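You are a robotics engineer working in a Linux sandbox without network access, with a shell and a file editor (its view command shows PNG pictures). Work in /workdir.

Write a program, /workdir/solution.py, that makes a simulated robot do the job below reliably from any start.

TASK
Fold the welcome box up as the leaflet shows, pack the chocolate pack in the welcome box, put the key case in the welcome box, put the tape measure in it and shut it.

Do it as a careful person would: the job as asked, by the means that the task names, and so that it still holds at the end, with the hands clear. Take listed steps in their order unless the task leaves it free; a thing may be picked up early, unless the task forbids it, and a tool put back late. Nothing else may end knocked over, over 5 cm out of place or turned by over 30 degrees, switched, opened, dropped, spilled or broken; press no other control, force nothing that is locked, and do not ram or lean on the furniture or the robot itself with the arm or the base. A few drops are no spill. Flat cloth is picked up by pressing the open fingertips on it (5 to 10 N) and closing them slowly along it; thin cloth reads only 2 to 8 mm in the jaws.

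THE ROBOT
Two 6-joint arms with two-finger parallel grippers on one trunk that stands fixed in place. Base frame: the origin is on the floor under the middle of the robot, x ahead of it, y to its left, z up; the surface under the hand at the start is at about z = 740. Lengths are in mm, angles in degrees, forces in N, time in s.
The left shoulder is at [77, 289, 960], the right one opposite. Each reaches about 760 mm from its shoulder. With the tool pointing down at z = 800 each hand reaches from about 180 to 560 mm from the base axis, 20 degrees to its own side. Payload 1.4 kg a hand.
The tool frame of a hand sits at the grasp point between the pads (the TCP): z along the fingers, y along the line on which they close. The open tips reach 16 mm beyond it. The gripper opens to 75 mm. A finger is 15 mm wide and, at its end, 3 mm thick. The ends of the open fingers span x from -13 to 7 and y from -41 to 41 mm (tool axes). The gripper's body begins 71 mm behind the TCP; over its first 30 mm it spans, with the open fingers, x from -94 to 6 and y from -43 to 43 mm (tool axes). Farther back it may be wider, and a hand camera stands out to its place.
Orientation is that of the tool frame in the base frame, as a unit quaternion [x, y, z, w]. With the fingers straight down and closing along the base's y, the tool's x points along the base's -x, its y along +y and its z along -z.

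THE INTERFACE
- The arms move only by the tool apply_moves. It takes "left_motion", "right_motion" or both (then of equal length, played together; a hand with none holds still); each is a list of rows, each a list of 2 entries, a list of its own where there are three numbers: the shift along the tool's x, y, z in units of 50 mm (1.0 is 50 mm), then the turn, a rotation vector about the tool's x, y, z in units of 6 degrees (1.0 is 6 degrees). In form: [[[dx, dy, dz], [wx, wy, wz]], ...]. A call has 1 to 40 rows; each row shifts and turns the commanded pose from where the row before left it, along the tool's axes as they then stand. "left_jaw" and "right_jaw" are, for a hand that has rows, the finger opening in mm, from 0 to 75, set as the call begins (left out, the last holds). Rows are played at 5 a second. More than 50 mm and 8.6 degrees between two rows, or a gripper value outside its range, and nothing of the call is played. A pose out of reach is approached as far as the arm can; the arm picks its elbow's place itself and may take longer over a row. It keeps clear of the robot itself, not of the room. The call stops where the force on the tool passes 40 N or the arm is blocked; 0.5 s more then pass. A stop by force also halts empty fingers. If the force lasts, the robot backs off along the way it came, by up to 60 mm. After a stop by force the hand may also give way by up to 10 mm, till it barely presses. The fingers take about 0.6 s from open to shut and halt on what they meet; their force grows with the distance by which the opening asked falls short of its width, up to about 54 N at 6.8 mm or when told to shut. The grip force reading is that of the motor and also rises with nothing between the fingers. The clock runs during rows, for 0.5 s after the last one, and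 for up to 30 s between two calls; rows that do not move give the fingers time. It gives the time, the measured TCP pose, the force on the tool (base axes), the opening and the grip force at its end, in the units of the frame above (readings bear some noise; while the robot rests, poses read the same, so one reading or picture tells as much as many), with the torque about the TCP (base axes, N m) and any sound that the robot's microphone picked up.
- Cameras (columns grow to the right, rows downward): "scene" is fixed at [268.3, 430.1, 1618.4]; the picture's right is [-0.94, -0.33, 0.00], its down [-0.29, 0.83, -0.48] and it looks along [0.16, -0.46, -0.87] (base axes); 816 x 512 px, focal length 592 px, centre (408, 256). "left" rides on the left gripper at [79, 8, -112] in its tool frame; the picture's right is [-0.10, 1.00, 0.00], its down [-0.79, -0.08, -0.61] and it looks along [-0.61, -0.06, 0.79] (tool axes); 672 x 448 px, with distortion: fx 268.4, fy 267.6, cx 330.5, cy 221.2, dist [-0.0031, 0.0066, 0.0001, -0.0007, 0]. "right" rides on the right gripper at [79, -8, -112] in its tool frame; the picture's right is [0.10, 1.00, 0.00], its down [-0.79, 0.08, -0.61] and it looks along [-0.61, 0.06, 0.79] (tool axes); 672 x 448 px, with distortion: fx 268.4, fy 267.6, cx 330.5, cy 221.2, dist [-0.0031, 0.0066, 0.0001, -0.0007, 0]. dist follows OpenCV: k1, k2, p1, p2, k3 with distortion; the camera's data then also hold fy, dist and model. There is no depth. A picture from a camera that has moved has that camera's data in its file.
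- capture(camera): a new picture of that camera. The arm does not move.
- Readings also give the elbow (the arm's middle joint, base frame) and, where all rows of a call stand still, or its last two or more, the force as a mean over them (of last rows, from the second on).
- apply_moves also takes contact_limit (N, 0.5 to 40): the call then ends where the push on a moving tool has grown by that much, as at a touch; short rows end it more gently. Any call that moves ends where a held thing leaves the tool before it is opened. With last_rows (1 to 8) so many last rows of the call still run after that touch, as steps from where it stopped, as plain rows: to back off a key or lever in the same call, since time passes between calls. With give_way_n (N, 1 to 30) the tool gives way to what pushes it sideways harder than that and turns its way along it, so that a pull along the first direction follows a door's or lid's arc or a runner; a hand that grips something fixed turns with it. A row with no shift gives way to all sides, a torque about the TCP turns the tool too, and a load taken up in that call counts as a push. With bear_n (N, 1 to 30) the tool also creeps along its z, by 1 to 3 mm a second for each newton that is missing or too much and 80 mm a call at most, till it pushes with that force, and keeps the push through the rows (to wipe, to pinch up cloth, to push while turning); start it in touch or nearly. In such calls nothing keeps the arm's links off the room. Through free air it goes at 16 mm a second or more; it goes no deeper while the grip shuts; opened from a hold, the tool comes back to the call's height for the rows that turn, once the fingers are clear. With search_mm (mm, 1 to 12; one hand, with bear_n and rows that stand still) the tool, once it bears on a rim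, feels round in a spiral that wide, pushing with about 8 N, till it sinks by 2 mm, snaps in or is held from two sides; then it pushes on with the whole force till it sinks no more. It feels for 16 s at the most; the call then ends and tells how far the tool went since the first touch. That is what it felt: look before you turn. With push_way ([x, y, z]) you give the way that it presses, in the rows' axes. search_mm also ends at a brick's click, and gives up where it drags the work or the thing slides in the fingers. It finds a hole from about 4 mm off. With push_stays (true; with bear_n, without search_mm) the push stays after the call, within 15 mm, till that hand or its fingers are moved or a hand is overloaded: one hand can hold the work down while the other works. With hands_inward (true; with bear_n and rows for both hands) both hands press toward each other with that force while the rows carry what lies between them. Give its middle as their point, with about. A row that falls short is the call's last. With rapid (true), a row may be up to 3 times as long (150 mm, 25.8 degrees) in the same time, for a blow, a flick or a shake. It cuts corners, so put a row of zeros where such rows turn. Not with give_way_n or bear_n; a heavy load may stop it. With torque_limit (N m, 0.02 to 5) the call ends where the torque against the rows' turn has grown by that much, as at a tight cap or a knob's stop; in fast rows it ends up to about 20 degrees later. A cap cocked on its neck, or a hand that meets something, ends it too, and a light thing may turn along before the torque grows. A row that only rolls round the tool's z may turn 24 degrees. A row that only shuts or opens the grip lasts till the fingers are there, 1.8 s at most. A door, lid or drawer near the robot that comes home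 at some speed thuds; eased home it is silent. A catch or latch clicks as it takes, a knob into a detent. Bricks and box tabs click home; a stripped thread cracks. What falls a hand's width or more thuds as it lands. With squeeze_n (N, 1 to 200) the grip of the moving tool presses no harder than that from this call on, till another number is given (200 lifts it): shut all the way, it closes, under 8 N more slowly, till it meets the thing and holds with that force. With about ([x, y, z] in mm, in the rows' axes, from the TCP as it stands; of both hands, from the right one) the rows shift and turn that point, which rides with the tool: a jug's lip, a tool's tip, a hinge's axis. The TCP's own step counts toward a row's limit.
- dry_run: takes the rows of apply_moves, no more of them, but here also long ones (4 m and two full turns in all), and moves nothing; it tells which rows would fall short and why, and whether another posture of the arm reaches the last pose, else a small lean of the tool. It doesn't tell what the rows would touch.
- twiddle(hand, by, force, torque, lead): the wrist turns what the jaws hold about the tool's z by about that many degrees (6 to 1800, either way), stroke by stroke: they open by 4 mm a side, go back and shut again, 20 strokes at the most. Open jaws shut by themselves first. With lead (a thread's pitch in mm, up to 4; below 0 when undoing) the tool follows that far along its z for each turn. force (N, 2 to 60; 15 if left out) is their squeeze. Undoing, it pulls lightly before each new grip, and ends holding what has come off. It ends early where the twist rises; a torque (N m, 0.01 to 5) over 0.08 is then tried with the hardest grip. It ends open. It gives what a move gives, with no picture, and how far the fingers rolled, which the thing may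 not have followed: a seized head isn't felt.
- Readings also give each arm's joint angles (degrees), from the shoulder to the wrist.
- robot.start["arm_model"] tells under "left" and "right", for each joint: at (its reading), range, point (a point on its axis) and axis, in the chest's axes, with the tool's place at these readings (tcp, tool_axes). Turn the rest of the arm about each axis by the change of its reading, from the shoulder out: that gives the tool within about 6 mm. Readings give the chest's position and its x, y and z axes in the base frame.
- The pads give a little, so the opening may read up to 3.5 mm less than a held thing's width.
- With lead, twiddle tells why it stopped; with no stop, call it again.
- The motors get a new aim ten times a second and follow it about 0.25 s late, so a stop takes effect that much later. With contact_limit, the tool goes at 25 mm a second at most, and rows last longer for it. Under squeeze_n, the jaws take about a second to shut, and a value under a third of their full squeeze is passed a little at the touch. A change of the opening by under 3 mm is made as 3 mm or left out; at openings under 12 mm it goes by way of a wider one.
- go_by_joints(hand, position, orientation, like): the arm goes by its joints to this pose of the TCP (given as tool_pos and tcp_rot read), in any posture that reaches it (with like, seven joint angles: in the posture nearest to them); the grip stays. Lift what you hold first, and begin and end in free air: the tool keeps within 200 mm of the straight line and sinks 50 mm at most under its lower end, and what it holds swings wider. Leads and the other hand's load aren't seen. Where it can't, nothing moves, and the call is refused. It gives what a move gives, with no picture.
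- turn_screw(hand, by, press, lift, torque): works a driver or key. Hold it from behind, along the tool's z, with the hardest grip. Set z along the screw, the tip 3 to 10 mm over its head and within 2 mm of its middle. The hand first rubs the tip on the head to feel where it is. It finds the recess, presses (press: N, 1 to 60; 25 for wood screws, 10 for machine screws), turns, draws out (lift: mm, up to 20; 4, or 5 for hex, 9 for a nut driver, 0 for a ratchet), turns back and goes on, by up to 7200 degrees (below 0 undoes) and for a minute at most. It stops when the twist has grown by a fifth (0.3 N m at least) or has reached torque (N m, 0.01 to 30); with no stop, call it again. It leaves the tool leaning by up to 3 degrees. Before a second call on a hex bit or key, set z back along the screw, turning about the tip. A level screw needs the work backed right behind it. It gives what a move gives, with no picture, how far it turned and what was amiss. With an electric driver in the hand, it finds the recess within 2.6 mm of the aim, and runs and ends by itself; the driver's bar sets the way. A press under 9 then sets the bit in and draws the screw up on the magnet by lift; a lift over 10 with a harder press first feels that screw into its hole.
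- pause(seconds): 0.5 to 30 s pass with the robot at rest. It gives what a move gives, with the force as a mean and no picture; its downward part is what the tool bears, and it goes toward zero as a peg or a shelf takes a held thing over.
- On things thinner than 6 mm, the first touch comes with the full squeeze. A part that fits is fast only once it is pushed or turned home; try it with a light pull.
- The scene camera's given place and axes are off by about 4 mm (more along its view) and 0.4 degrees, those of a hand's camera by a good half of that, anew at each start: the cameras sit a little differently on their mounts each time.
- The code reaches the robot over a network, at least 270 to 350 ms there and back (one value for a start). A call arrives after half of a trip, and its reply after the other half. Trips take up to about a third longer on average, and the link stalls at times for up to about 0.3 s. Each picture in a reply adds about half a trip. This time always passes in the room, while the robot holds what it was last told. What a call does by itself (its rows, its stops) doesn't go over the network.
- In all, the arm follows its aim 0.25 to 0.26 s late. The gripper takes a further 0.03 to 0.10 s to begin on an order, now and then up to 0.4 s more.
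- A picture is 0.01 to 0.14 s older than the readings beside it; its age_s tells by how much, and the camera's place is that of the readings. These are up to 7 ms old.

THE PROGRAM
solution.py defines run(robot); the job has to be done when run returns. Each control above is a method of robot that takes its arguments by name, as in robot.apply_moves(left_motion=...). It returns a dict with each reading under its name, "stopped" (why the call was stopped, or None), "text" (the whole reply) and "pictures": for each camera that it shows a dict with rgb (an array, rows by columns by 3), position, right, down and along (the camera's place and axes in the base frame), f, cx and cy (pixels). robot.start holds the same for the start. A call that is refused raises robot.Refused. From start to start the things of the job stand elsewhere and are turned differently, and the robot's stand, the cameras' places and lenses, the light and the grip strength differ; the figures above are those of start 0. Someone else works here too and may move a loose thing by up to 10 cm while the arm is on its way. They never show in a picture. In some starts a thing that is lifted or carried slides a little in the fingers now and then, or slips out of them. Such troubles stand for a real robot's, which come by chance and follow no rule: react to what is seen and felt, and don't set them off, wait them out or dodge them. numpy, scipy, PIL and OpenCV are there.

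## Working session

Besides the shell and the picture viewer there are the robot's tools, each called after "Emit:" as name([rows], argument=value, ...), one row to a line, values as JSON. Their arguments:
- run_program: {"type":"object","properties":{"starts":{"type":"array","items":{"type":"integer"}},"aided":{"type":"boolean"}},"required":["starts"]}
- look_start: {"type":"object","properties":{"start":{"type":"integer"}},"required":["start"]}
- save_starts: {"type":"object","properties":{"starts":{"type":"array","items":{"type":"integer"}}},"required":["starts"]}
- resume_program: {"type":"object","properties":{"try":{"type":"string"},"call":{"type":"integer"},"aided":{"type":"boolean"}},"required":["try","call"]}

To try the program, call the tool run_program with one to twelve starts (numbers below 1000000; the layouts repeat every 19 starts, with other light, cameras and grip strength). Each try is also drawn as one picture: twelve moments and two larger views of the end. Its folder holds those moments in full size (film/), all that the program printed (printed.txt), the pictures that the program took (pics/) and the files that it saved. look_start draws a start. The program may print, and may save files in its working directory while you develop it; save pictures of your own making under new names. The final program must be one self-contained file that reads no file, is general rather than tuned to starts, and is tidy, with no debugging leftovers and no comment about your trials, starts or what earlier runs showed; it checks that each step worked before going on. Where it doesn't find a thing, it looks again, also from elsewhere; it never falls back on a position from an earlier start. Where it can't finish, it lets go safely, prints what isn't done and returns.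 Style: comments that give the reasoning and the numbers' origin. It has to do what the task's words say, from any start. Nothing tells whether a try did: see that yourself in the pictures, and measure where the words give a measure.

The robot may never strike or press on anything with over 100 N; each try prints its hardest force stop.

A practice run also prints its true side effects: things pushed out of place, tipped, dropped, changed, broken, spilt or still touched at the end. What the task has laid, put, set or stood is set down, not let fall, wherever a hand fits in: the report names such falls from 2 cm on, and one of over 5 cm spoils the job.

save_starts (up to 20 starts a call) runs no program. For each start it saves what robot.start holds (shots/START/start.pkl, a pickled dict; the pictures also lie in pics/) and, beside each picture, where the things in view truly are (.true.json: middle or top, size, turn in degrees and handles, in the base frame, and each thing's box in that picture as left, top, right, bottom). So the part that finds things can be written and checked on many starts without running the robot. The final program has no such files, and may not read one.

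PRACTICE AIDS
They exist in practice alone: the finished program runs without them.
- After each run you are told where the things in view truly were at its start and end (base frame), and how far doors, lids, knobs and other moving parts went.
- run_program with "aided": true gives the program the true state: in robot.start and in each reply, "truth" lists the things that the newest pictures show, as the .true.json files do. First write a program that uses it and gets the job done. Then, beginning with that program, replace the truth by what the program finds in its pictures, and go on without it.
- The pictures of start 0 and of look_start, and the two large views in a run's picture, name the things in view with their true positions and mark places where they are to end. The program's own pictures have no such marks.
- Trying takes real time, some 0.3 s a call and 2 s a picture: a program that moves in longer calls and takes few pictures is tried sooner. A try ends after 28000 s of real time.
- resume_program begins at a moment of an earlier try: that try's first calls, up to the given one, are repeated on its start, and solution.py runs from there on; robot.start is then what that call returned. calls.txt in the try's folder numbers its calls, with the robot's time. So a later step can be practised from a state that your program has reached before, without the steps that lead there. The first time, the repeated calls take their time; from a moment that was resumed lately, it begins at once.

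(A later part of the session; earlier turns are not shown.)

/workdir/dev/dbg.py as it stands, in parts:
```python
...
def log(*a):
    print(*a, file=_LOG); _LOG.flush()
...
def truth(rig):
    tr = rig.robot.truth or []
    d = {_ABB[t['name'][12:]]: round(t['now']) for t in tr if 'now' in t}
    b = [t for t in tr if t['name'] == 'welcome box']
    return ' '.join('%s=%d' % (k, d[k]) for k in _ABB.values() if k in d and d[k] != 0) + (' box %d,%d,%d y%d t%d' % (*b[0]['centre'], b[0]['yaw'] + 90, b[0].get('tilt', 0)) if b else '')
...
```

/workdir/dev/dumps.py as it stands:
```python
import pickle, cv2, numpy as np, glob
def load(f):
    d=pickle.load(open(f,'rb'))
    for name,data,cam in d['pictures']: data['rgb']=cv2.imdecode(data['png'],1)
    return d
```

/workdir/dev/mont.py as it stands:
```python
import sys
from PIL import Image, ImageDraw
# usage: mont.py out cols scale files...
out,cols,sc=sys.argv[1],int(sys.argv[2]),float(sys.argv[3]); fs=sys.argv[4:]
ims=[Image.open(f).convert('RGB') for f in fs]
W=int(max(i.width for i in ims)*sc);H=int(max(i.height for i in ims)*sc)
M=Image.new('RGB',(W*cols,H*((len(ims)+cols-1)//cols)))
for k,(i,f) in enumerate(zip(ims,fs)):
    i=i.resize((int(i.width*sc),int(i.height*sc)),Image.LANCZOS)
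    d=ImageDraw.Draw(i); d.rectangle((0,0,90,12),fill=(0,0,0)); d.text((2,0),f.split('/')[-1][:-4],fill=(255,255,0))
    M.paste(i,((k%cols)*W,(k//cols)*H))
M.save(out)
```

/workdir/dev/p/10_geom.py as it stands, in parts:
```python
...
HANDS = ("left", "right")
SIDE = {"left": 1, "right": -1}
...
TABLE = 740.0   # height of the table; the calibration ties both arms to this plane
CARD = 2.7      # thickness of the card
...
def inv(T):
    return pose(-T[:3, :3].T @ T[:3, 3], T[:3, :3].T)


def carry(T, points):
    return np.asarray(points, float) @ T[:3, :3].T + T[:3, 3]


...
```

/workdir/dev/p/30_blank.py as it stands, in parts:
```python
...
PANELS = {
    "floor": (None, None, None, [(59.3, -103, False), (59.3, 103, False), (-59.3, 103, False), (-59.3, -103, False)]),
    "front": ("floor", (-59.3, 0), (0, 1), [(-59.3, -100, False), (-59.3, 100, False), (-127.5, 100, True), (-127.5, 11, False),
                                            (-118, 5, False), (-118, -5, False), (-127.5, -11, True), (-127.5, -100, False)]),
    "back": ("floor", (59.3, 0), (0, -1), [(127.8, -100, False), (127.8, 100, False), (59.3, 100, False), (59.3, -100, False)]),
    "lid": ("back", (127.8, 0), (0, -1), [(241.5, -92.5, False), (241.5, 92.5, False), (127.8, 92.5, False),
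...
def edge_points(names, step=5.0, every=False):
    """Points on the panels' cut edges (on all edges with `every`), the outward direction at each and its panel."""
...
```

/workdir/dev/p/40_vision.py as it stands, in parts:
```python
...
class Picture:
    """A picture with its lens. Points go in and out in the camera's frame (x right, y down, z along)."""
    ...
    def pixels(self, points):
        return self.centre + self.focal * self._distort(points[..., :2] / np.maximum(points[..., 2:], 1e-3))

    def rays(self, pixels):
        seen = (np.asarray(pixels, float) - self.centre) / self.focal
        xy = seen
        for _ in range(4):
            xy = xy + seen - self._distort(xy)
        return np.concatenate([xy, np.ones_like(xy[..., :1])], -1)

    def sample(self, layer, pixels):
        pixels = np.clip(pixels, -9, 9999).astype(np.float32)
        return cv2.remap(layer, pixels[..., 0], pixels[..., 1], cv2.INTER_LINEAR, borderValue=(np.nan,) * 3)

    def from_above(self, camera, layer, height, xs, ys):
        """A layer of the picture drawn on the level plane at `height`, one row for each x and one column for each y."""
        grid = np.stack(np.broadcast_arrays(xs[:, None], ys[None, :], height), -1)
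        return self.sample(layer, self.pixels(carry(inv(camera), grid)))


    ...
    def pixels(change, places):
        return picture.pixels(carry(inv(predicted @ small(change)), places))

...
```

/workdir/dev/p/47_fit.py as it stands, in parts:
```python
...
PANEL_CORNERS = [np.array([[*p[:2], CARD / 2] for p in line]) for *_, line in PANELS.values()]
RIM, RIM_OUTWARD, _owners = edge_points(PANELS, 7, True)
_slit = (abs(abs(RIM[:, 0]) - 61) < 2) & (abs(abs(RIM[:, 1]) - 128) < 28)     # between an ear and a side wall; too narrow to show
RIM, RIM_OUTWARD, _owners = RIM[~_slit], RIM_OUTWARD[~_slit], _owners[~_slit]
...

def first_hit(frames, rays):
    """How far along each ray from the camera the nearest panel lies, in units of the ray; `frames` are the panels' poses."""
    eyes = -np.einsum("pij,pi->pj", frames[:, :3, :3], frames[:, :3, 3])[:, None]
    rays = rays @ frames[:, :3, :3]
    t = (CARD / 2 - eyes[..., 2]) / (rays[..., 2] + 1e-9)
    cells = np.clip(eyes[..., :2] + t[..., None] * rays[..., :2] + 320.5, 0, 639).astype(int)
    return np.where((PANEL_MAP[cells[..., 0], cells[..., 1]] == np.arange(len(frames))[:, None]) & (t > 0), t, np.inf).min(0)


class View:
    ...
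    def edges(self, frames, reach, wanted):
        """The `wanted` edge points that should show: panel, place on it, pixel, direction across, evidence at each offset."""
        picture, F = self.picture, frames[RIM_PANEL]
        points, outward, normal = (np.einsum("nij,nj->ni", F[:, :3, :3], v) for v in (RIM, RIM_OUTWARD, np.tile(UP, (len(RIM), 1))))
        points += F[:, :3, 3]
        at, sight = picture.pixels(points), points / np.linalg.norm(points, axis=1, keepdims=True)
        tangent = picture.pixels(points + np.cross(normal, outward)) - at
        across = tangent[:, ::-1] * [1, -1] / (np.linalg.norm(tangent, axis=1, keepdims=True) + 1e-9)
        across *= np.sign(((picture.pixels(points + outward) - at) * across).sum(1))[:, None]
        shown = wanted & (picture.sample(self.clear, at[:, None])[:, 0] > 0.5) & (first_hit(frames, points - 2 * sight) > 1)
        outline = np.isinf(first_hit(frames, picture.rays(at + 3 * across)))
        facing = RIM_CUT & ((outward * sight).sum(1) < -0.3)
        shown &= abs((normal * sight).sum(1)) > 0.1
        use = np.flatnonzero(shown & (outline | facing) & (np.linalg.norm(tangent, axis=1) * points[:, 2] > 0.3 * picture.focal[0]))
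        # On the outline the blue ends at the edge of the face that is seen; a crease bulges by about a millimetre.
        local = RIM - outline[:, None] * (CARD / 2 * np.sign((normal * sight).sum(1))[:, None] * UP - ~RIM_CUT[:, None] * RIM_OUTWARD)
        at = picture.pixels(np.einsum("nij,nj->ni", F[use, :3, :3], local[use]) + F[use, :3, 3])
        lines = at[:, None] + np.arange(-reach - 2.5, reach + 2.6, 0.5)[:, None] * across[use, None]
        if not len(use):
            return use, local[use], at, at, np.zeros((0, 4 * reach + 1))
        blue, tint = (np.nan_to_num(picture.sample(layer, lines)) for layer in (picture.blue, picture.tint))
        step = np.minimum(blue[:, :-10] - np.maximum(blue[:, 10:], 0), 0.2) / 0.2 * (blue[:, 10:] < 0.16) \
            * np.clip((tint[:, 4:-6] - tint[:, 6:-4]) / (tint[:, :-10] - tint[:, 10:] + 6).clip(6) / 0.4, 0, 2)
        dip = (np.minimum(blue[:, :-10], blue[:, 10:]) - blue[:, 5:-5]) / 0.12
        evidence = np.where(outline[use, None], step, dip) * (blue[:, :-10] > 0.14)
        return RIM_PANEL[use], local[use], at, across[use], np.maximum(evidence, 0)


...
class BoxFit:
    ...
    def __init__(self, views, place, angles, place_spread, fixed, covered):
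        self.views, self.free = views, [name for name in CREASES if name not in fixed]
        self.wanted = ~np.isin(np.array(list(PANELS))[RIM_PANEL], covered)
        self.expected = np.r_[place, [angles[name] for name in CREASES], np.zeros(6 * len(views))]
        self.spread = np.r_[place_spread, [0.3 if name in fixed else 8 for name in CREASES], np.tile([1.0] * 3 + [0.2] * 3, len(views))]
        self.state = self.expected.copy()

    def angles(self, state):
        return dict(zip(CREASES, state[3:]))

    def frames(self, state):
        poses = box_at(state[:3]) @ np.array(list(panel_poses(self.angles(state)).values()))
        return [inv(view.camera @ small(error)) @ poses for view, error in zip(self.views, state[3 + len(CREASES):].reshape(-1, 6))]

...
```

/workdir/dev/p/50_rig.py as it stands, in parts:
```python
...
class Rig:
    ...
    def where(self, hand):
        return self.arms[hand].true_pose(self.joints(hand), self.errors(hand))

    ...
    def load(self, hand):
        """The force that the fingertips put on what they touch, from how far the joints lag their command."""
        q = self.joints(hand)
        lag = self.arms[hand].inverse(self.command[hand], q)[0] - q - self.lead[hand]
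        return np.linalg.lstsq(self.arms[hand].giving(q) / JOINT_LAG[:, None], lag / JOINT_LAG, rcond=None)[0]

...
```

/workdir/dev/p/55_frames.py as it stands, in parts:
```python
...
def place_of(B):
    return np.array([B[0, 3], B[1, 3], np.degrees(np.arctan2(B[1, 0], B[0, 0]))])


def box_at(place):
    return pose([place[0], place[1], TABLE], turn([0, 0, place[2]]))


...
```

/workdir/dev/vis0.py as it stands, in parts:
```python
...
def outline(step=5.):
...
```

View /tmp/a.png

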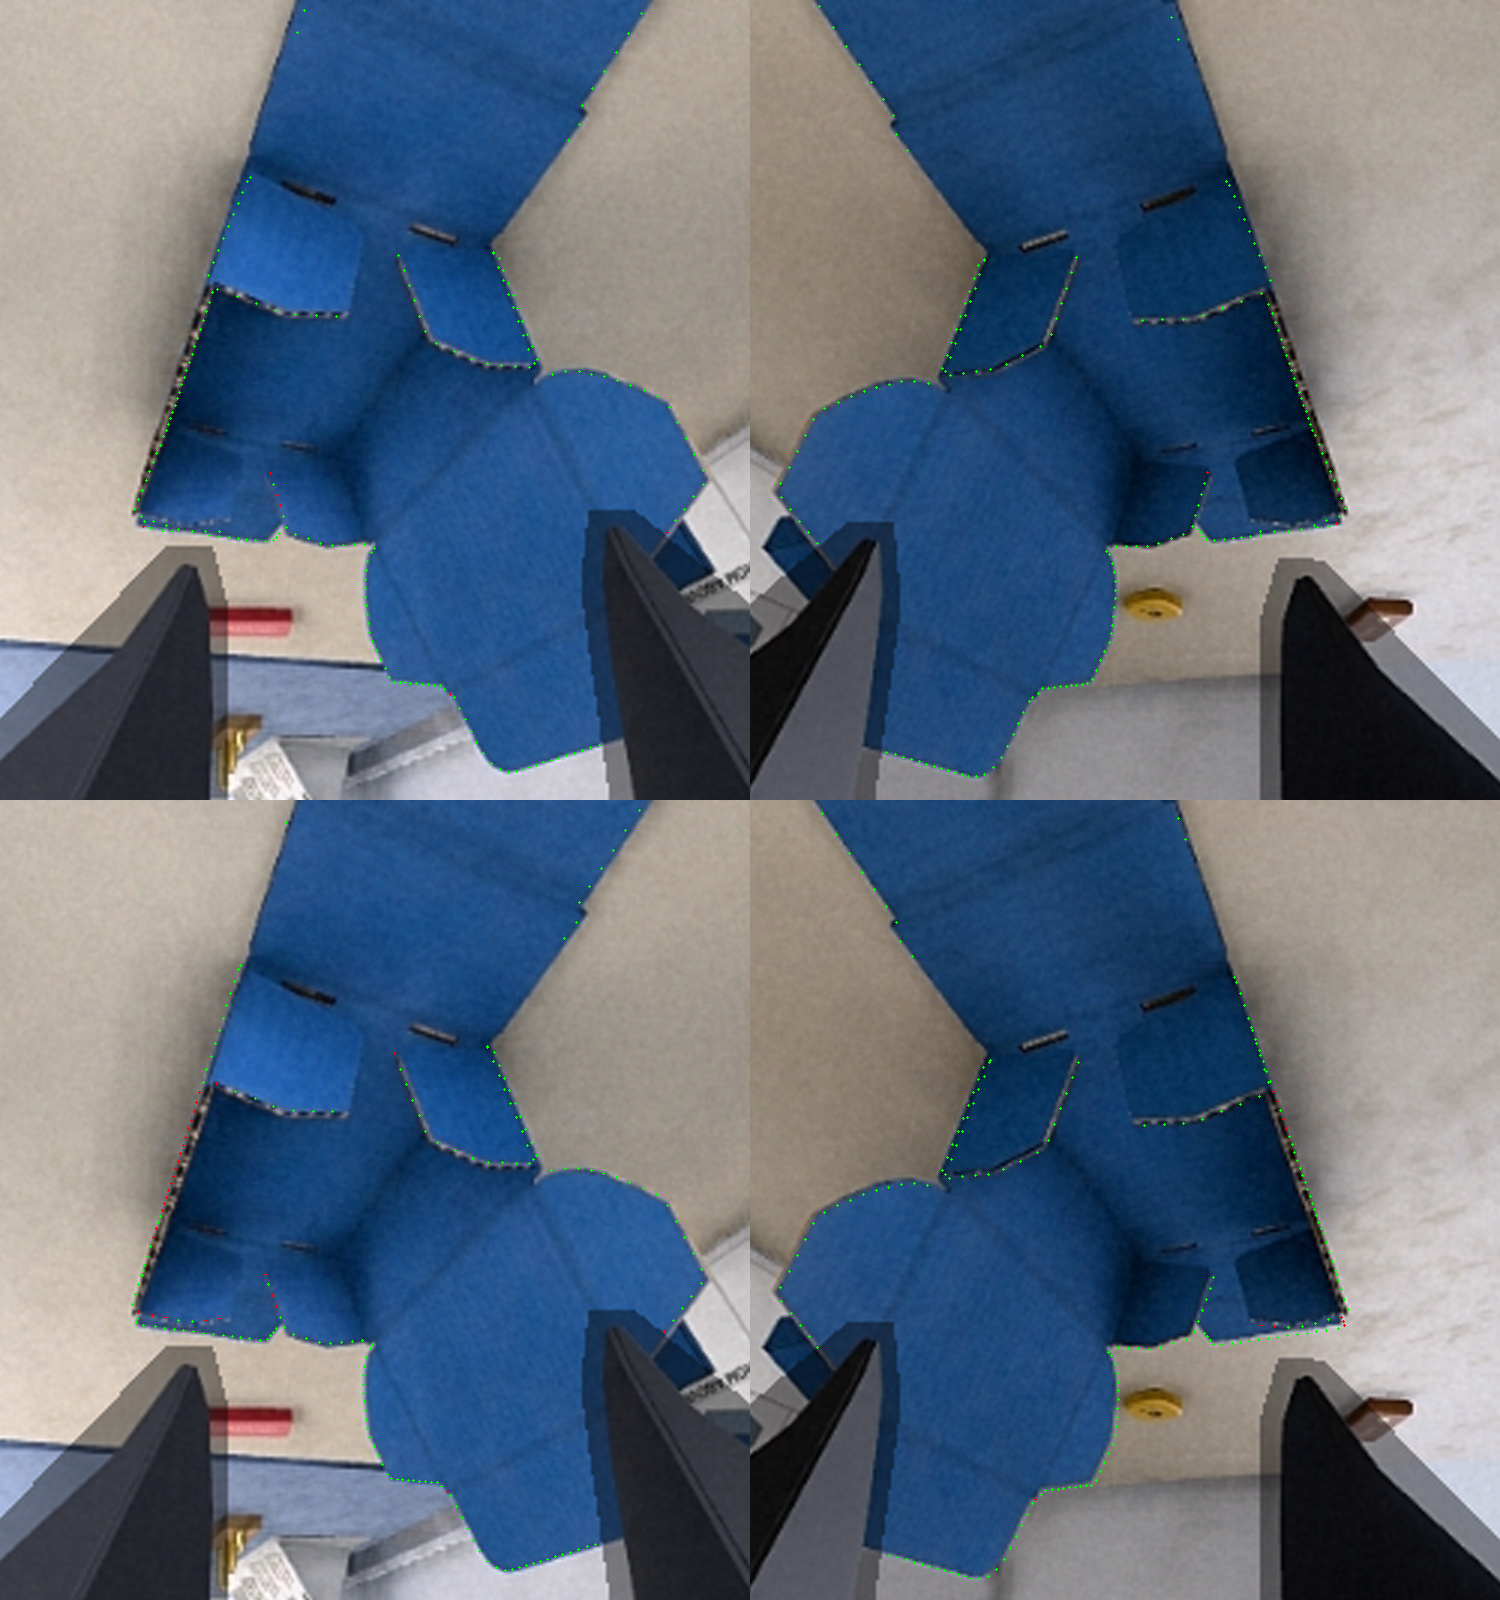

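```bash
cd /workdir; python3 - <<'E'
p='dev/p/47_fit.py'; s=open(p).read()
i=s.index("RIM, RIM_OUTWARD, _owners"); j=s.index("def first_hit")
s=s[:i]+'''RIM, RIM_OUTWARD, RIM_NAME = edge_points(PANELS, 7, True)
RIM[:, 2] = CARD / 2


def _beyond(point, panel):
    """The panel on the other side of an edge point; at a cut edge, its own."""
    for name, (parent, hinge, axis, _) in PANELS.items():
        if parent and panel in (name, parent) and abs((point[:2] - hinge) @ axis[::-1]) < 0.1:
            return parent if panel == name else name
    return panel


RIM_PANEL = np.array([list(PANELS).index(name) for name in RIM_NAME])
RIM_BEYOND = np.array([list(PANELS).index(_beyond(*pair)) for pair in zip(RIM, RIM_NAME)])
RIM_CUT = RIM_PANEL == RIM_BEYOND


'''+s[j:]
s=s.replace('''        shown &= abs((normal * sight).sum(1)) > 0.1
''','''        # Where a panel is seen edge on, its cut edge covers the outline.
        shown &= (abs((normal * sight).sum(1)) > 0.1) & (abs((frames[RIM_BEYOND, :3, 2] * sight).sum(1)) > 0.1)
''')
s=s.replace('''        self.wanted = ~np.isin(np.array(list(PANELS))[RIM_PANEL], covered)
''','''        self.wanted = ~np.isin(RIM_NAME, covered)
        for hand in HANDS:
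            for wall, u in (("front", -61), ("back", 61)):
                if angles[f"{hand} {wall} ear"] < 40:       # the slit between an ear and a side wall is too narrow to show
                    self.wanted &= (abs(RIM[:, 0] - u) > 2) | (abs(RIM[:, 1] - 128 * SIDE[hand]) > 28)
''')
open(p,'w').write(s)
E
python3 dev/vt.py -v runs/061_start5/d*_box.pkl & python3 dev/vt.py -v runs/061_start1/d*_box.pkl > /tmp/o1; wait; cat /tmp/o1
```

```text
start5/d064 [ 0.6 -0.9  0.5] q0.98  t0.2  {'floor': (0, 1)}
start5/d097 [ 1.3 -0.4  0.7] q0.99  t0.2  {}
start5/d119 [ 1.1  0.5 -0.1] q0.98  t0.2 Lfe=-9+4 {'left front ear': (2, 4)}
start5/d128 [0.3 0.3 0.6] q0.96  t0.2  {'back': (1, 2), 'lid': (2, 5)}
start5/d137 [ 1.1  0.4 -0.1] q0.95  t0.2  {'floor': (3, 7)}
start5/d156 [ 0.8 -0.9  0.4] q0.93  t0.2  {'left front ear': (7, 14)}
start5/d175 [-0.1 -0.3 -0.2] q0.88  t0.2 Li=0-3 {'left front ear': (8, 14), 'right front ear': (9, 14), 'left outer': (18, 27), 'right outer': (18, 27)}
start5/d187 [1.7 0.9 0.6] q0.96  t0.2  {'left front ear': (10, 16), 'right front ear': (11, 19)}
start5/d236 [1.2 1.  0.1] q0.97  t0.2  {'right front ear': (11, 15)}
start5/d248 [1.7 1.2 0.1] q0.98  t0.2  {'right front ear': (11, 15)}
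start5/d297 [ 0.3 -0.  -0.1] q0.96  t0.2  {}
start5/d313 [ 1.1 -0.4 -0.1] q0.96  t0.2  {}
start5/d333 [ 0.8 -0.1 -0.1] q0.96  t0.1  {}
start5/d352 [0.9 0.7 0.3] q0.96  t0.2  {}
start5/d364 [ 0.3 -0.2  0.1] q0.95  t0.2  {}
start5/d377 [ 1.  -0.1  0.4] q0.97  t0.2 lid=5-3 {}
start5/d388 [ 1.3 -0.1  0.3] q0.95  t0.2 Rw=89+3 {'back': (2, 3)}
start5/d406 [ 1.   0.7 -0.4] q0.91  t0.1 lid=91-6 Rw=89+4 {'left wing': (7, 14), 'right wing': (9, 14)}
start1/d065 [ 1.2  0.9 -0.6] q0.98  t0.3  {'floor': (0, 1), 'back': (1, 2)}
start1/d098 [ 1.  -0.5 -0.1] q0.99  t0.2  {}
start1/d120 [ 1.1  0.6 -0.7] q0.99  t0.2  {}
start1/d129 [0.5 0.4 0. ] q0.97  t0.2  {'back': (0, 1)}
start1/d138 [ 0.9 -0.  -0.5] q0.98  t0.2  {'back': (1, 2)}
start1/d157 [-0.1  1.   0. ] q0.93  t0.2  {'left front ear': (10, 14), 'right front ear': (6, 10), 'left outer': (18, 27)}
start1/d176 [ 0.4  0.6 -0.4] q0.95  t0.2 front=77-10 Lfe=90-3 Rfe=85-3 Li=0-3 {'lid': (4, 6), 'right front ear': (10, 14)}
start1/d188 [ 0.9  1.  -0.1] q0.96  t0.2  {'left front ear': (10, 17), 'right front ear': (10, 14)}
start1/d230 [ 0.5  0.1 -0. ] q0.89? t12.0 Lfe=89+4 Lo=51+38 Li=51+57 {'back': (10, 14), 'left front ear': (8, 11), 'left back ear': (3, 17), 'left outer': (34, 50)}
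start1/d259 [-0.5  0.1 -0.8] q0.93? t12.2 Lbe=89-4 Li=109-18 {'left front ear': (7, 11), 'left back ear': (6, 16)}
start1/d279 [ 0.1  0.4 -0.6] q0.89? t12.9 Lfe=87+3 Lo=51+13 Li=62+62 {'left front ear': (18, 28), 'left back ear': (5, 21), 'left outer': (34, 46)}
start1/d294 [-0.6  0.3 -0.6] q0.92  t3.5 Lfe=87+4 Lo=50+7 Li=62-5 {'left back ear': (9, 14), 'left outer': (21, 33)}
```

```bash
cd /workdir; cat > /tmp/c.py <<'E'
import sys,json; sys.argv=['x']
exec(open('/workdir/dev/vt.py').read().split("if __name__")[0])
IT={"chocolate pack": (110, 50), "key case": (95, 48), "tape measure": (52, 52)}
tiles=[]
for n in range(19):
    st=pickle.load(open('shots/%d/start.pkl'%n,'rb')); P=Picture('scene',st['pictures']['scene'])
    th={t['name']:t for t in json.load(open(glob.glob('shots/%d/pics/*scene*.true.json'%n)[0]))['things']}
    xs,ys=np.arange(330,640,4.),np.arange(-500,500,4.)
    top=P.from_above(P.given,P.rgb,TABLE,xs,ys).reshape(-1,3); top=top[np.isfinite(top).all(1)]; top=top[(top[:,0]>top[:,2]+8)]
    tab=np.median(top,0); s='%2d tab %s'%(n,tab.round())
    row=[]
    for k in IT:
        if k not in th: s+=' | none'; row.append(np.zeros((70,70,3),np.uint8)); continue
        t=th[k]; pts=carry(box_at([*t['centre'][:2],t['yaw']]),[[a*IT[k][0]*.35,b*IT[k][1]*.33,16] for a in np.linspace(-1,1,9) for b in (-1,-.8,.8,1)])
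        px=P.pixels(carry(inv(P.given),pts)); c=np.nanmedian(P.sample(P.rgb,px[None])[0],0); l=np.log((c+6)/(tab+6))
        s+=' | %s %s'%(c.round(),np.round([100*(l[0]-l[1]),100*(l[1]-l[2]),100*l[0]]))
        u,v=px.mean(0).astype(int); row.append(cv2.getRectSubPix(st['pictures']['scene']['rgb'],(70,70),(float(u),float(v))))
    print(s); tiles.append(np.vstack(row))
cv2.imwrite('/tmp/a.png',cv2.resize(np.hstack(tiles)[...,::-1],None,fx=1.4,fy=1.4))
E
python3 /tmp/c.py; ls runs/06*/d*item* runs/05*/d*item* runs/*/d*find* 2>/dev/null| tr '\n' ' '
```

```text
 0 tab [199. 175. 144.] | [37. 36. 35.] [ -10.  -16. -155.] | [149. 110.  82.] [ 16.   9. -28.] | [182. 153.  54.] [ 5. 79. -8.]
 1 tab [151. 137. 115.] | [145.  29.  22.] [136.   6.  -4.] | [98. 59. 29.] [ 38.  45. -42.] | [136. 107.  26.] [ 14. 108. -10.]
 2 tab [176. 160. 130.] | [171.  46.  36.] [112.   2.  -3.] | [32. 29. 26.] [  -2.  -10. -157.] | [168. 129.  35.] [16. 99. -5.]
 3 tab [166. 157. 139.] | [156.  53.  49.] [96. -4. -6.] | [121.  82.  58.] [ 31.  21. -31.] | [24. 24. 30.] [  -6.  -28. -175.]
 4 tab [168. 153. 127.] | [152.  76.  61.] [57.  2. -9.] | [138. 108.  72.] [ 14.  19. -19.] | [165. 143.  91.] [ 5. 25. -2.]
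 5 tab [163. 157. 142.] | [160.  50.  50.] [106. -11.  -1.] | [113. 105. 106.] [  3. -11. -35.] | [167. 133.  39.] [ 18. 102.   2.]
 6 tab [155. 140. 114.] | [153.  40.  31.] [116.   0.  -1.] | [32. 24. 14.] [  14.   23. -143.] | [188. 150.  82.] [12. 37. 19.]
 7 tab [163. 156. 131.] | [164.  47.  40.] [112.  -3.   0.] | [17. 20. 21.] [ -15.  -24. -199.] | [186. 146.  23.] [ 19. 150.  12.]
 8 tab [136. 120.  97.] | [141.  31.  21.] [126.   9.   3.] | [167. 161. 157.] [ -9. -19.  19.] | [217. 179. 122.] [ 7. 16. 45.]
 9 tab [153. 136. 108.] | [157.  37.  26.] [123.   6.   3.] | [151. 128. 110.] [ 5. -8. -1.] | [134. 117.  84.] [  2.  10. -13.]
10 tab [169. 148. 124.] | [163.  35.  27.] [128.   6.  -3.] | [138.  82.  43.] [ 36.  42. -20.] | [21. 14. 11.] [  18.   -2. -188.]
11 tab [158. 141. 115.] | [159.  36.  25.] [126.  11.   1.] | [90. 53. 17.] [ 38.  74. -54.] | [109.  81.  21.] [ 17.  99. -36.]
12 tab [146. 129. 102.] | [141.  30.  18.] [128.  17.  -4.] | [8. 6. 3.] [   1.    9. -241.] | [139. 107.  24.] [ 14. 108.  -5.]
13 tab [182. 152. 115.] | [197.  53.  37.] [107.   5.   8.] | [133.  72.  26.] [ 40.  64. -30.] | [184. 125.  20.] [ 19. 137.   1.]
14 tab [163. 149. 121.] | [72. 49. 39.] [ 26.  -0. -77.] | [140.  84.  34.] [ 40.  60. -15.] | [192. 145.  21.] [ 19. 150.  16.]
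15 tab [182. 160. 125.] | [197.  57.  43.] [104.   1.   8.] | [120.  75.  33.] [ 31.  51. -40.] | [203. 156.  43.] [13. 96. 10.]
16 tab [136. 125. 104.] | [132.  27.  20.] [135.   6.  -3.] | [83. 47. 13.] [ 44.  86. -46.] | [11. 12. 13.] [ -16.  -18. -213.]
17 tab [162. 146. 120.] | [161.  46.  38.] [108.  -1.  -0.] | [144. 101.  73.] [ 24.  11. -11.] | [29. 27. 22.] [  -1.   -5. -155.]
18 tab [197. 179. 152.] | [188.  69.  60.] [85. -4. -5.] | [30. 29. 29.] [  -7.  -17. -173.] | [182. 151. 102.] [ 9. 21. -8.]
runs/055_start2/d040_item.pkl runs/060_start2/d296_item.pkl runs/060_start2/d312_item.pkl runs/060_start2/d332_item.pkl runs/061_start1/d040_item.pkl runs/061_start5/d040_item.pkl runs/061_start5/d299_item.pkl runs/061_start5/d315_item.pkl runs/061_start5/d335_item.pkl 
```

View /tmp/a.png

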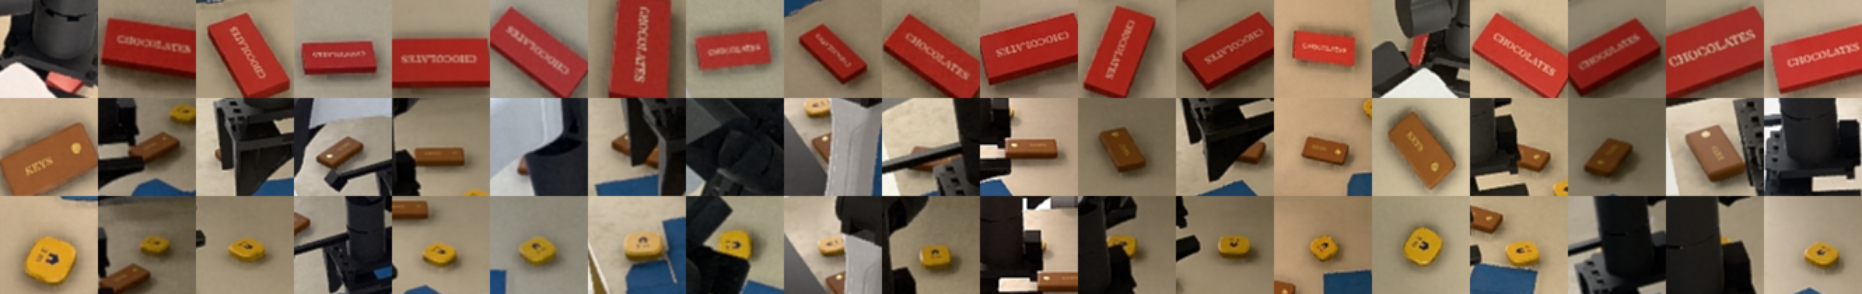

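```bash
cd /workdir; cat > dev/p/48_things.py <<'E'


# ---------------------------------------------------------------- seeing the things to be packed

# Length, width and the squeeze that holds each without harm (N), in the order in which they are packed.
ITEMS = {"chocolate pack": (110, 50, 8), "key case": (95, 48, 14), "tape measure": (52, 52, 14)}
THICKNESS = 16.0
# Red, brown and yellow as hues (degrees) in a picture balanced so that the table is grey. Glare leaves a hue as it is.
HUES = {"chocolate pack": (-22, 13), "key case": (15, 54), "tape measure": (58, 100)}


def item_corners(name, place, heights=(0,)):
    length, width = ITEMS[name][:2]
    outline = np.array([[1, 1], [-1, 1], [-1, -1], [1, -1]]) * [length / 2, width / 2]
    if length == width:     # the tape measure's corners are round
        outline = np.array([corner * cut for corner in outline for cut in ((1, 0.68), (0.68, 1))])
    return carry(box_at(place), [[x, y, z] for z in heights for x, y in outline])


def item_evidence(picture, camera, name):
    """1 where a pixel has the thing's colour, -1 where it is bare table, 0 where it is dark or blue and could hide it."""
    ground = picture.from_above(camera, picture.rgb, TABLE, np.arange(280, 680, 6.0), np.arange(-600, 600, 6.0)).reshape(-1, 3)
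    ground = ground[(ground[:, 0] > ground[:, 2] + 8) & (ground[:, 0] > 70)]
    table = np.median(ground, 0) if len(ground) > 20 else np.array([165.0, 150, 125])
    r, g, b = np.moveaxis(picture.rgb / table, 2, 0)
    hue, chroma = np.degrees(np.arctan2(g - b, r - g)), np.hypot(r - g, g - b) / (r + 0.15)
    low, high = HUES[name]
    return np.where((hue > low) & (hue < high) & (chroma > 0.125), 1.0, -1.0 * ((r > 0.45) & (picture.blue < 0.1))).astype(np.float32)


def silhouette(picture, camera, corners, shape, corner=(0, 0), scale=1):
    """The convex outline of some points as a mask that begins at the pixel `corner`."""
    mask = np.zeros(shape, np.uint8)
    pixels = (picture.pixels(carry(inv(camera), corners)) - corner + 0.5) * scale - 0.5
    cv2.fillConvexPoly(mask, cv2.convexHull(np.clip(8 * pixels, -1e5, 1e5).astype(np.int32)), 1, shift=3)
    return mask > 0


def locate_item(picture, camera, name):
    """A thing's place on the table and how well its outline fits there (1 at best), or None and 0."""
    evidence = item_evidence(picture, camera, name)
    count, labels, stats, middles = cv2.connectedComponentsWithStats(cv2.morphologyEx((evidence > 0).astype(np.uint8), cv2.MORPH_OPEN, np.ones((3, 3))))
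    best = (None, 0.0)
    for blob in range(1, count):
        ray = camera[:3, :3] @ picture.rays(middles[blob])
        middle = camera[:3, 3] + ray * (TABLE + THICKNESS / 2 - camera[2, 3]) / min(ray[2], -0.05)
        if not (150 < middle[0] < 850 and abs(middle[1]) < 750):
            continue
        pixels = picture.pixels(carry(inv(camera), item_corners(name, [*middle[:2], 0], (0, THICKNESS))))
        area = cv2.contourArea(cv2.convexHull(pixels.astype(np.float32)))
        if not 0.3 * area < stats[blob, cv2.CC_STAT_AREA] < 2.2 * area:
            continue
        # Work on a window round the blob, enlarged so that small outlines are drawn finely enough.
        half, scale = int(np.ptp(pixels, axis=0).max()) + 4, int(np.clip(np.sqrt(9000 / area), 1, 4))
        corner = np.round(middles[blob]).astype(int) - half
        window = np.pad(evidence, half + 1)[corner[1] + half + 1:, corner[0] + half + 1:][:2 * half, :2 * half]
        window = cv2.resize(window, None, fx=scale, fy=scale)

        def outline(place):
            return silhouette(picture, camera, item_corners(name, place, (0, THICKNESS)), window.shape, corner, scale)

        def worth(place):
            # Print on the thing looks like table, so table counts against it only half.
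            inside = window[outline(place)]
            return inside.clip(0).sum() + 0.5 * inside.clip(None, 0).sum()

        place = max((np.array([*middle[:2], yaw]) for yaw in range(0, 180, 15)), key=worth)
        for step in (8, 8, 8, 4, 4, 4, 2, 2, 1, 1, 0.5):
            place = max([place] + [place + sign * step * e for e in np.eye(3) for sign in (1, -1)], key=worth)
        mask = outline(place)
        rim = (cv2.dilate(mask.astype(np.uint8), np.ones((2 * int(half * scale / 8) + 1,) * 2)) > 0) & ~mask
        fit = (window[mask].clip(0).sum() - window[rim].clip(0).sum()) / max(mask.sum(), 1)
        if fit > best[1]:
            best = (place, fit)
    return best
E
cat > dev/it.py <<'E'
import sys,json
exec(open('/workdir/dev/vt.py').read().split("if __name__")[0])
tiles=[]
def test(label,P,cam,truth):
    s=label
    for k in ITEMS:
        t0=time.time(); place,w=locate_item(P,cam,k); t=truth.get(k)
        if place is None: s+=' | %-22s'%('-' if t is None else 'missed'); continue
        e=place-t if t is not None else place; m=90 if k[0]=='t' else 180
        if t is not None: e[2]=(e[2]+m/2)%m-m/2
        s+=' | %.2f %-17s'%(w,('' if t is not None else '!')+','.join('%.0f'%x for x in e))
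    print(s)
for a in sys.argv[1:]:
    if a.isdigit():
        st=pickle.load(open('shots/%s/start.pkl'%a,'rb')); th={}
        for f in glob.glob('shots/%s/pics/*.true.json'%a):
            th.update({t['name']:np.array([*t['centre'][:2],t['yaw']]) for t in json.load(open(f))['things'] if t['name'] in ITEMS})
        P=Picture('scene',st['pictures']['scene']); test('%2s'%a,P,P.given,th)
    else:
        d=load(a); th={k:place_of(d['gauge']@box_at([*d['known'][k]['centre'][:2],d['known'][k]['yaw']])) for k in ITEMS if k in d['known']}
        for n,data,cam in d['pictures']: test(a[5:-4]+' '+n[0],Picture(n,data),cam,th)
E
time python3 dev/it.py $(seq 0 18) runs/06*/d*item* runs/05*/d*item* runs/061_start*/d{06,13}*box*
```

```text
 0 | missed                 | 0.90 -4,13,2           | 0.90 -6,15,0          
 1 | 0.95 8,6,0             | 0.78 14,4,-1           | 0.78 19,4,-9          
 2 | 0.98 1,-4,0            | missed                 | 0.89 2,-5,-6          
 3 | 0.95 -11,-5,0          | 0.76 -9,-7,4           | 0.24 369,-964,-35     
 4 | 0.96 -7,-9,0           | 0.84 -12,-18,-1        | 0.89 -10,-16,-8       
 5 | 0.98 -2,0,1            | missed                 | 0.90 -4,-3,-4         
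 6 | 0.97 7,5,-1            | missed                 | 0.71 10,-0,4          
 7 | 0.93 -1,2,-1           | missed                 | 0.80 1,1,0            
 8 | 0.92 -0,5,0            | 0.46 -76,-303,-18      | 0.45 -3,4,-10         
 9 | 0.94 2,-7,-1           | missed                 | 0.83 1,-31,13         
10 | 0.97 4,7,-0            | 0.81 4,7,3             | missed                
11 | 0.96 -8,5,0            | 0.81 -8,8,-1           | 0.59 -5,7,26          
12 | 0.95 12,2,-0           | missed                 | 0.79 20,-1,22         
13 | 0.93 5,0,0             | 0.82 -0,-5,2           | 0.79 -0,-5,-1         
14 | 0.45 7,-1,-24          | 0.90 0,1,1             | 0.91 0,-0,5           
15 | 0.98 3,-7,0            | 0.47 -2,-16,5          | 0.86 1,-13,-2         
16 | 0.94 -9,1,0            | 0.76 -19,-13,2         | 0.35 240,-143,11      
17 | 0.98 -2,3,1            | 0.77 -1,-2,0           | missed                
18 | 0.98 11,-7,0           | missed                 | 0.86 14,-18,4         
060_start2/d296_item r | 0.98 -1,-3,1           | missed                 | missed                
060_start2/d312_item l | missed                 | 0.88 1,-0,-2           | 0.53 -3,4,-25         
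060_start2/d332_item l | missed                 | missed                 | 0.90 2,0,0            
061_start1/d040_item l | missed                 | 0.89 4,-1,-0           | missed                
061_start5/d040_item r | 0.98 3,0,0             | missed                 | missed                
061_start5/d299_item r | 0.95 3,-3,-2           | missed                 | missed                
061_start5/d315_item l | missed                 | 0.89 -1,-2,1           | 0.69 -3,3,-13         
061_start5/d335_item l | missed                 | missed                 | 0.89 0,1,-1           
055_start2/d040_item r | 0.97 1,-1,-0           | missed                 | missed                
061_start1/d065_box l | 0.69 -0,17,-6          | missed                 | 0.13 -419,-618,43     
061_start1/d065_box r | missed                 | 0.69 8,-6,-6           | 0.87 5,-6,-12         
061_start5/d064_box l | 0.84 4,3,-2            | missed                 | 0.13 -390,-634,24     
061_start5/d064_box r | missed                 | missed                 | 0.91 -2,-8,-8         
061_start1/d138_box l | 0.61 2,17,-8           | missed                 | 0.11 -414,-519,-4     
061_start1/d138_box r | missed                 | 0.71 7,-2,-3           | missed                
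061_start5/d137_box l | 0.73 4,0,-3            | missed                 | 0.13 -364,-518,17     
061_start5/d137_box r | missed                 | missed                 | 0.88 -4,-7,-14        
real	0m3.197s
user	0m3.133s
sys	0m0.234s
```

```bash
cd /workdir; ls dev dev/p; wc -l dev/p/*; cat dev/build.sh; cat dev/last.sh
```

```text
dev:
arc.py
build.sh
clear.py
dbg.py
dry.py
dumps.py
e1.py
e10.py
e11.py
e12.py
e13.py
e14.py
e15.py
e16.py
e17.py
e18.py
e19.py
e2.py
e20.py
e21.py
e22.py
e23.py
e24.py
e25.py
e26.py
e27.py
e28.py
e3.py
e4.py
e5.py
e6.py
e7.py
e8.py
e9.py
it.py
kin.py
last.sh
lib0.py
lid.sh
lidh.py
mont.py
p
p_old
rect.py
stub.py
t1.py
t10.py
t11.py
t12.py
t13.py
t14.py
t15.py
t2.py
t3.py
t4.py
t5.py
t6.py
t7.py
t8.py
t9.py
vis0.py
vt.py

dev/p:
10_geom.py
20_arm.py
30_blank.py
40_vision.py
45_fingers.py
47_fit.py
48_things.py
50_rig.py
55_frames.py
60_survey.py
70_slide.py
75_across.py
80_walls.py
85_items.py
90_lid.py
99_run.py
    94 dev/p/10_geom.py
   121 dev/p/20_arm.py
    76 dev/p/30_blank.py
   126 dev/p/40_vision.py
    29 dev/p/45_fingers.py
   226 dev/p/47_fit.py
    75 dev/p/48_things.py
   282 dev/p/50_rig.py
    95 dev/p/55_frames.py
    48 dev/p/60_survey.py
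    80 dev/p/70_slide.py
   114 dev/p/75_across.py
   260 dev/p/80_walls.py
   188 dev/p/85_items.py
   161 dev/p/90_lid.py
    94 dev/p/99_run.py
  2069 total
#!/bin/bash
# build.sh experiment.py [checkpoint.pkl]
cd /workdir
cat dev/p/*.py dev/dbg.py $1 > solution.py
if [ -n "$2" ]; then echo "CKPT='$(base64 -w0 $2)'" >> solution.py; python3 -c "import pickle;print('resume at call',pickle.load(open('$2','rb'))['n'])"; fi
python3 -m py_compile solution.py
#!/bin/bash
# last.sh [cols scale [pattern]] : log and pictures of the newest run
cd /workdir; d=$(ls -td runs/*/ | head -1); echo $d $(date +%H:%M)
grep -v "^\(left\|right\) [0-9]" $d/log.txt | cut -c1-220; tail -n 5 $d/printed.txt
f=$(ls $d/s[0-9]*${3}*.png 2>/dev/null); [ -n "$f" ] && python3 dev/mont.py /tmp/a.png ${1:-3} ${2:-0.7} $f
```

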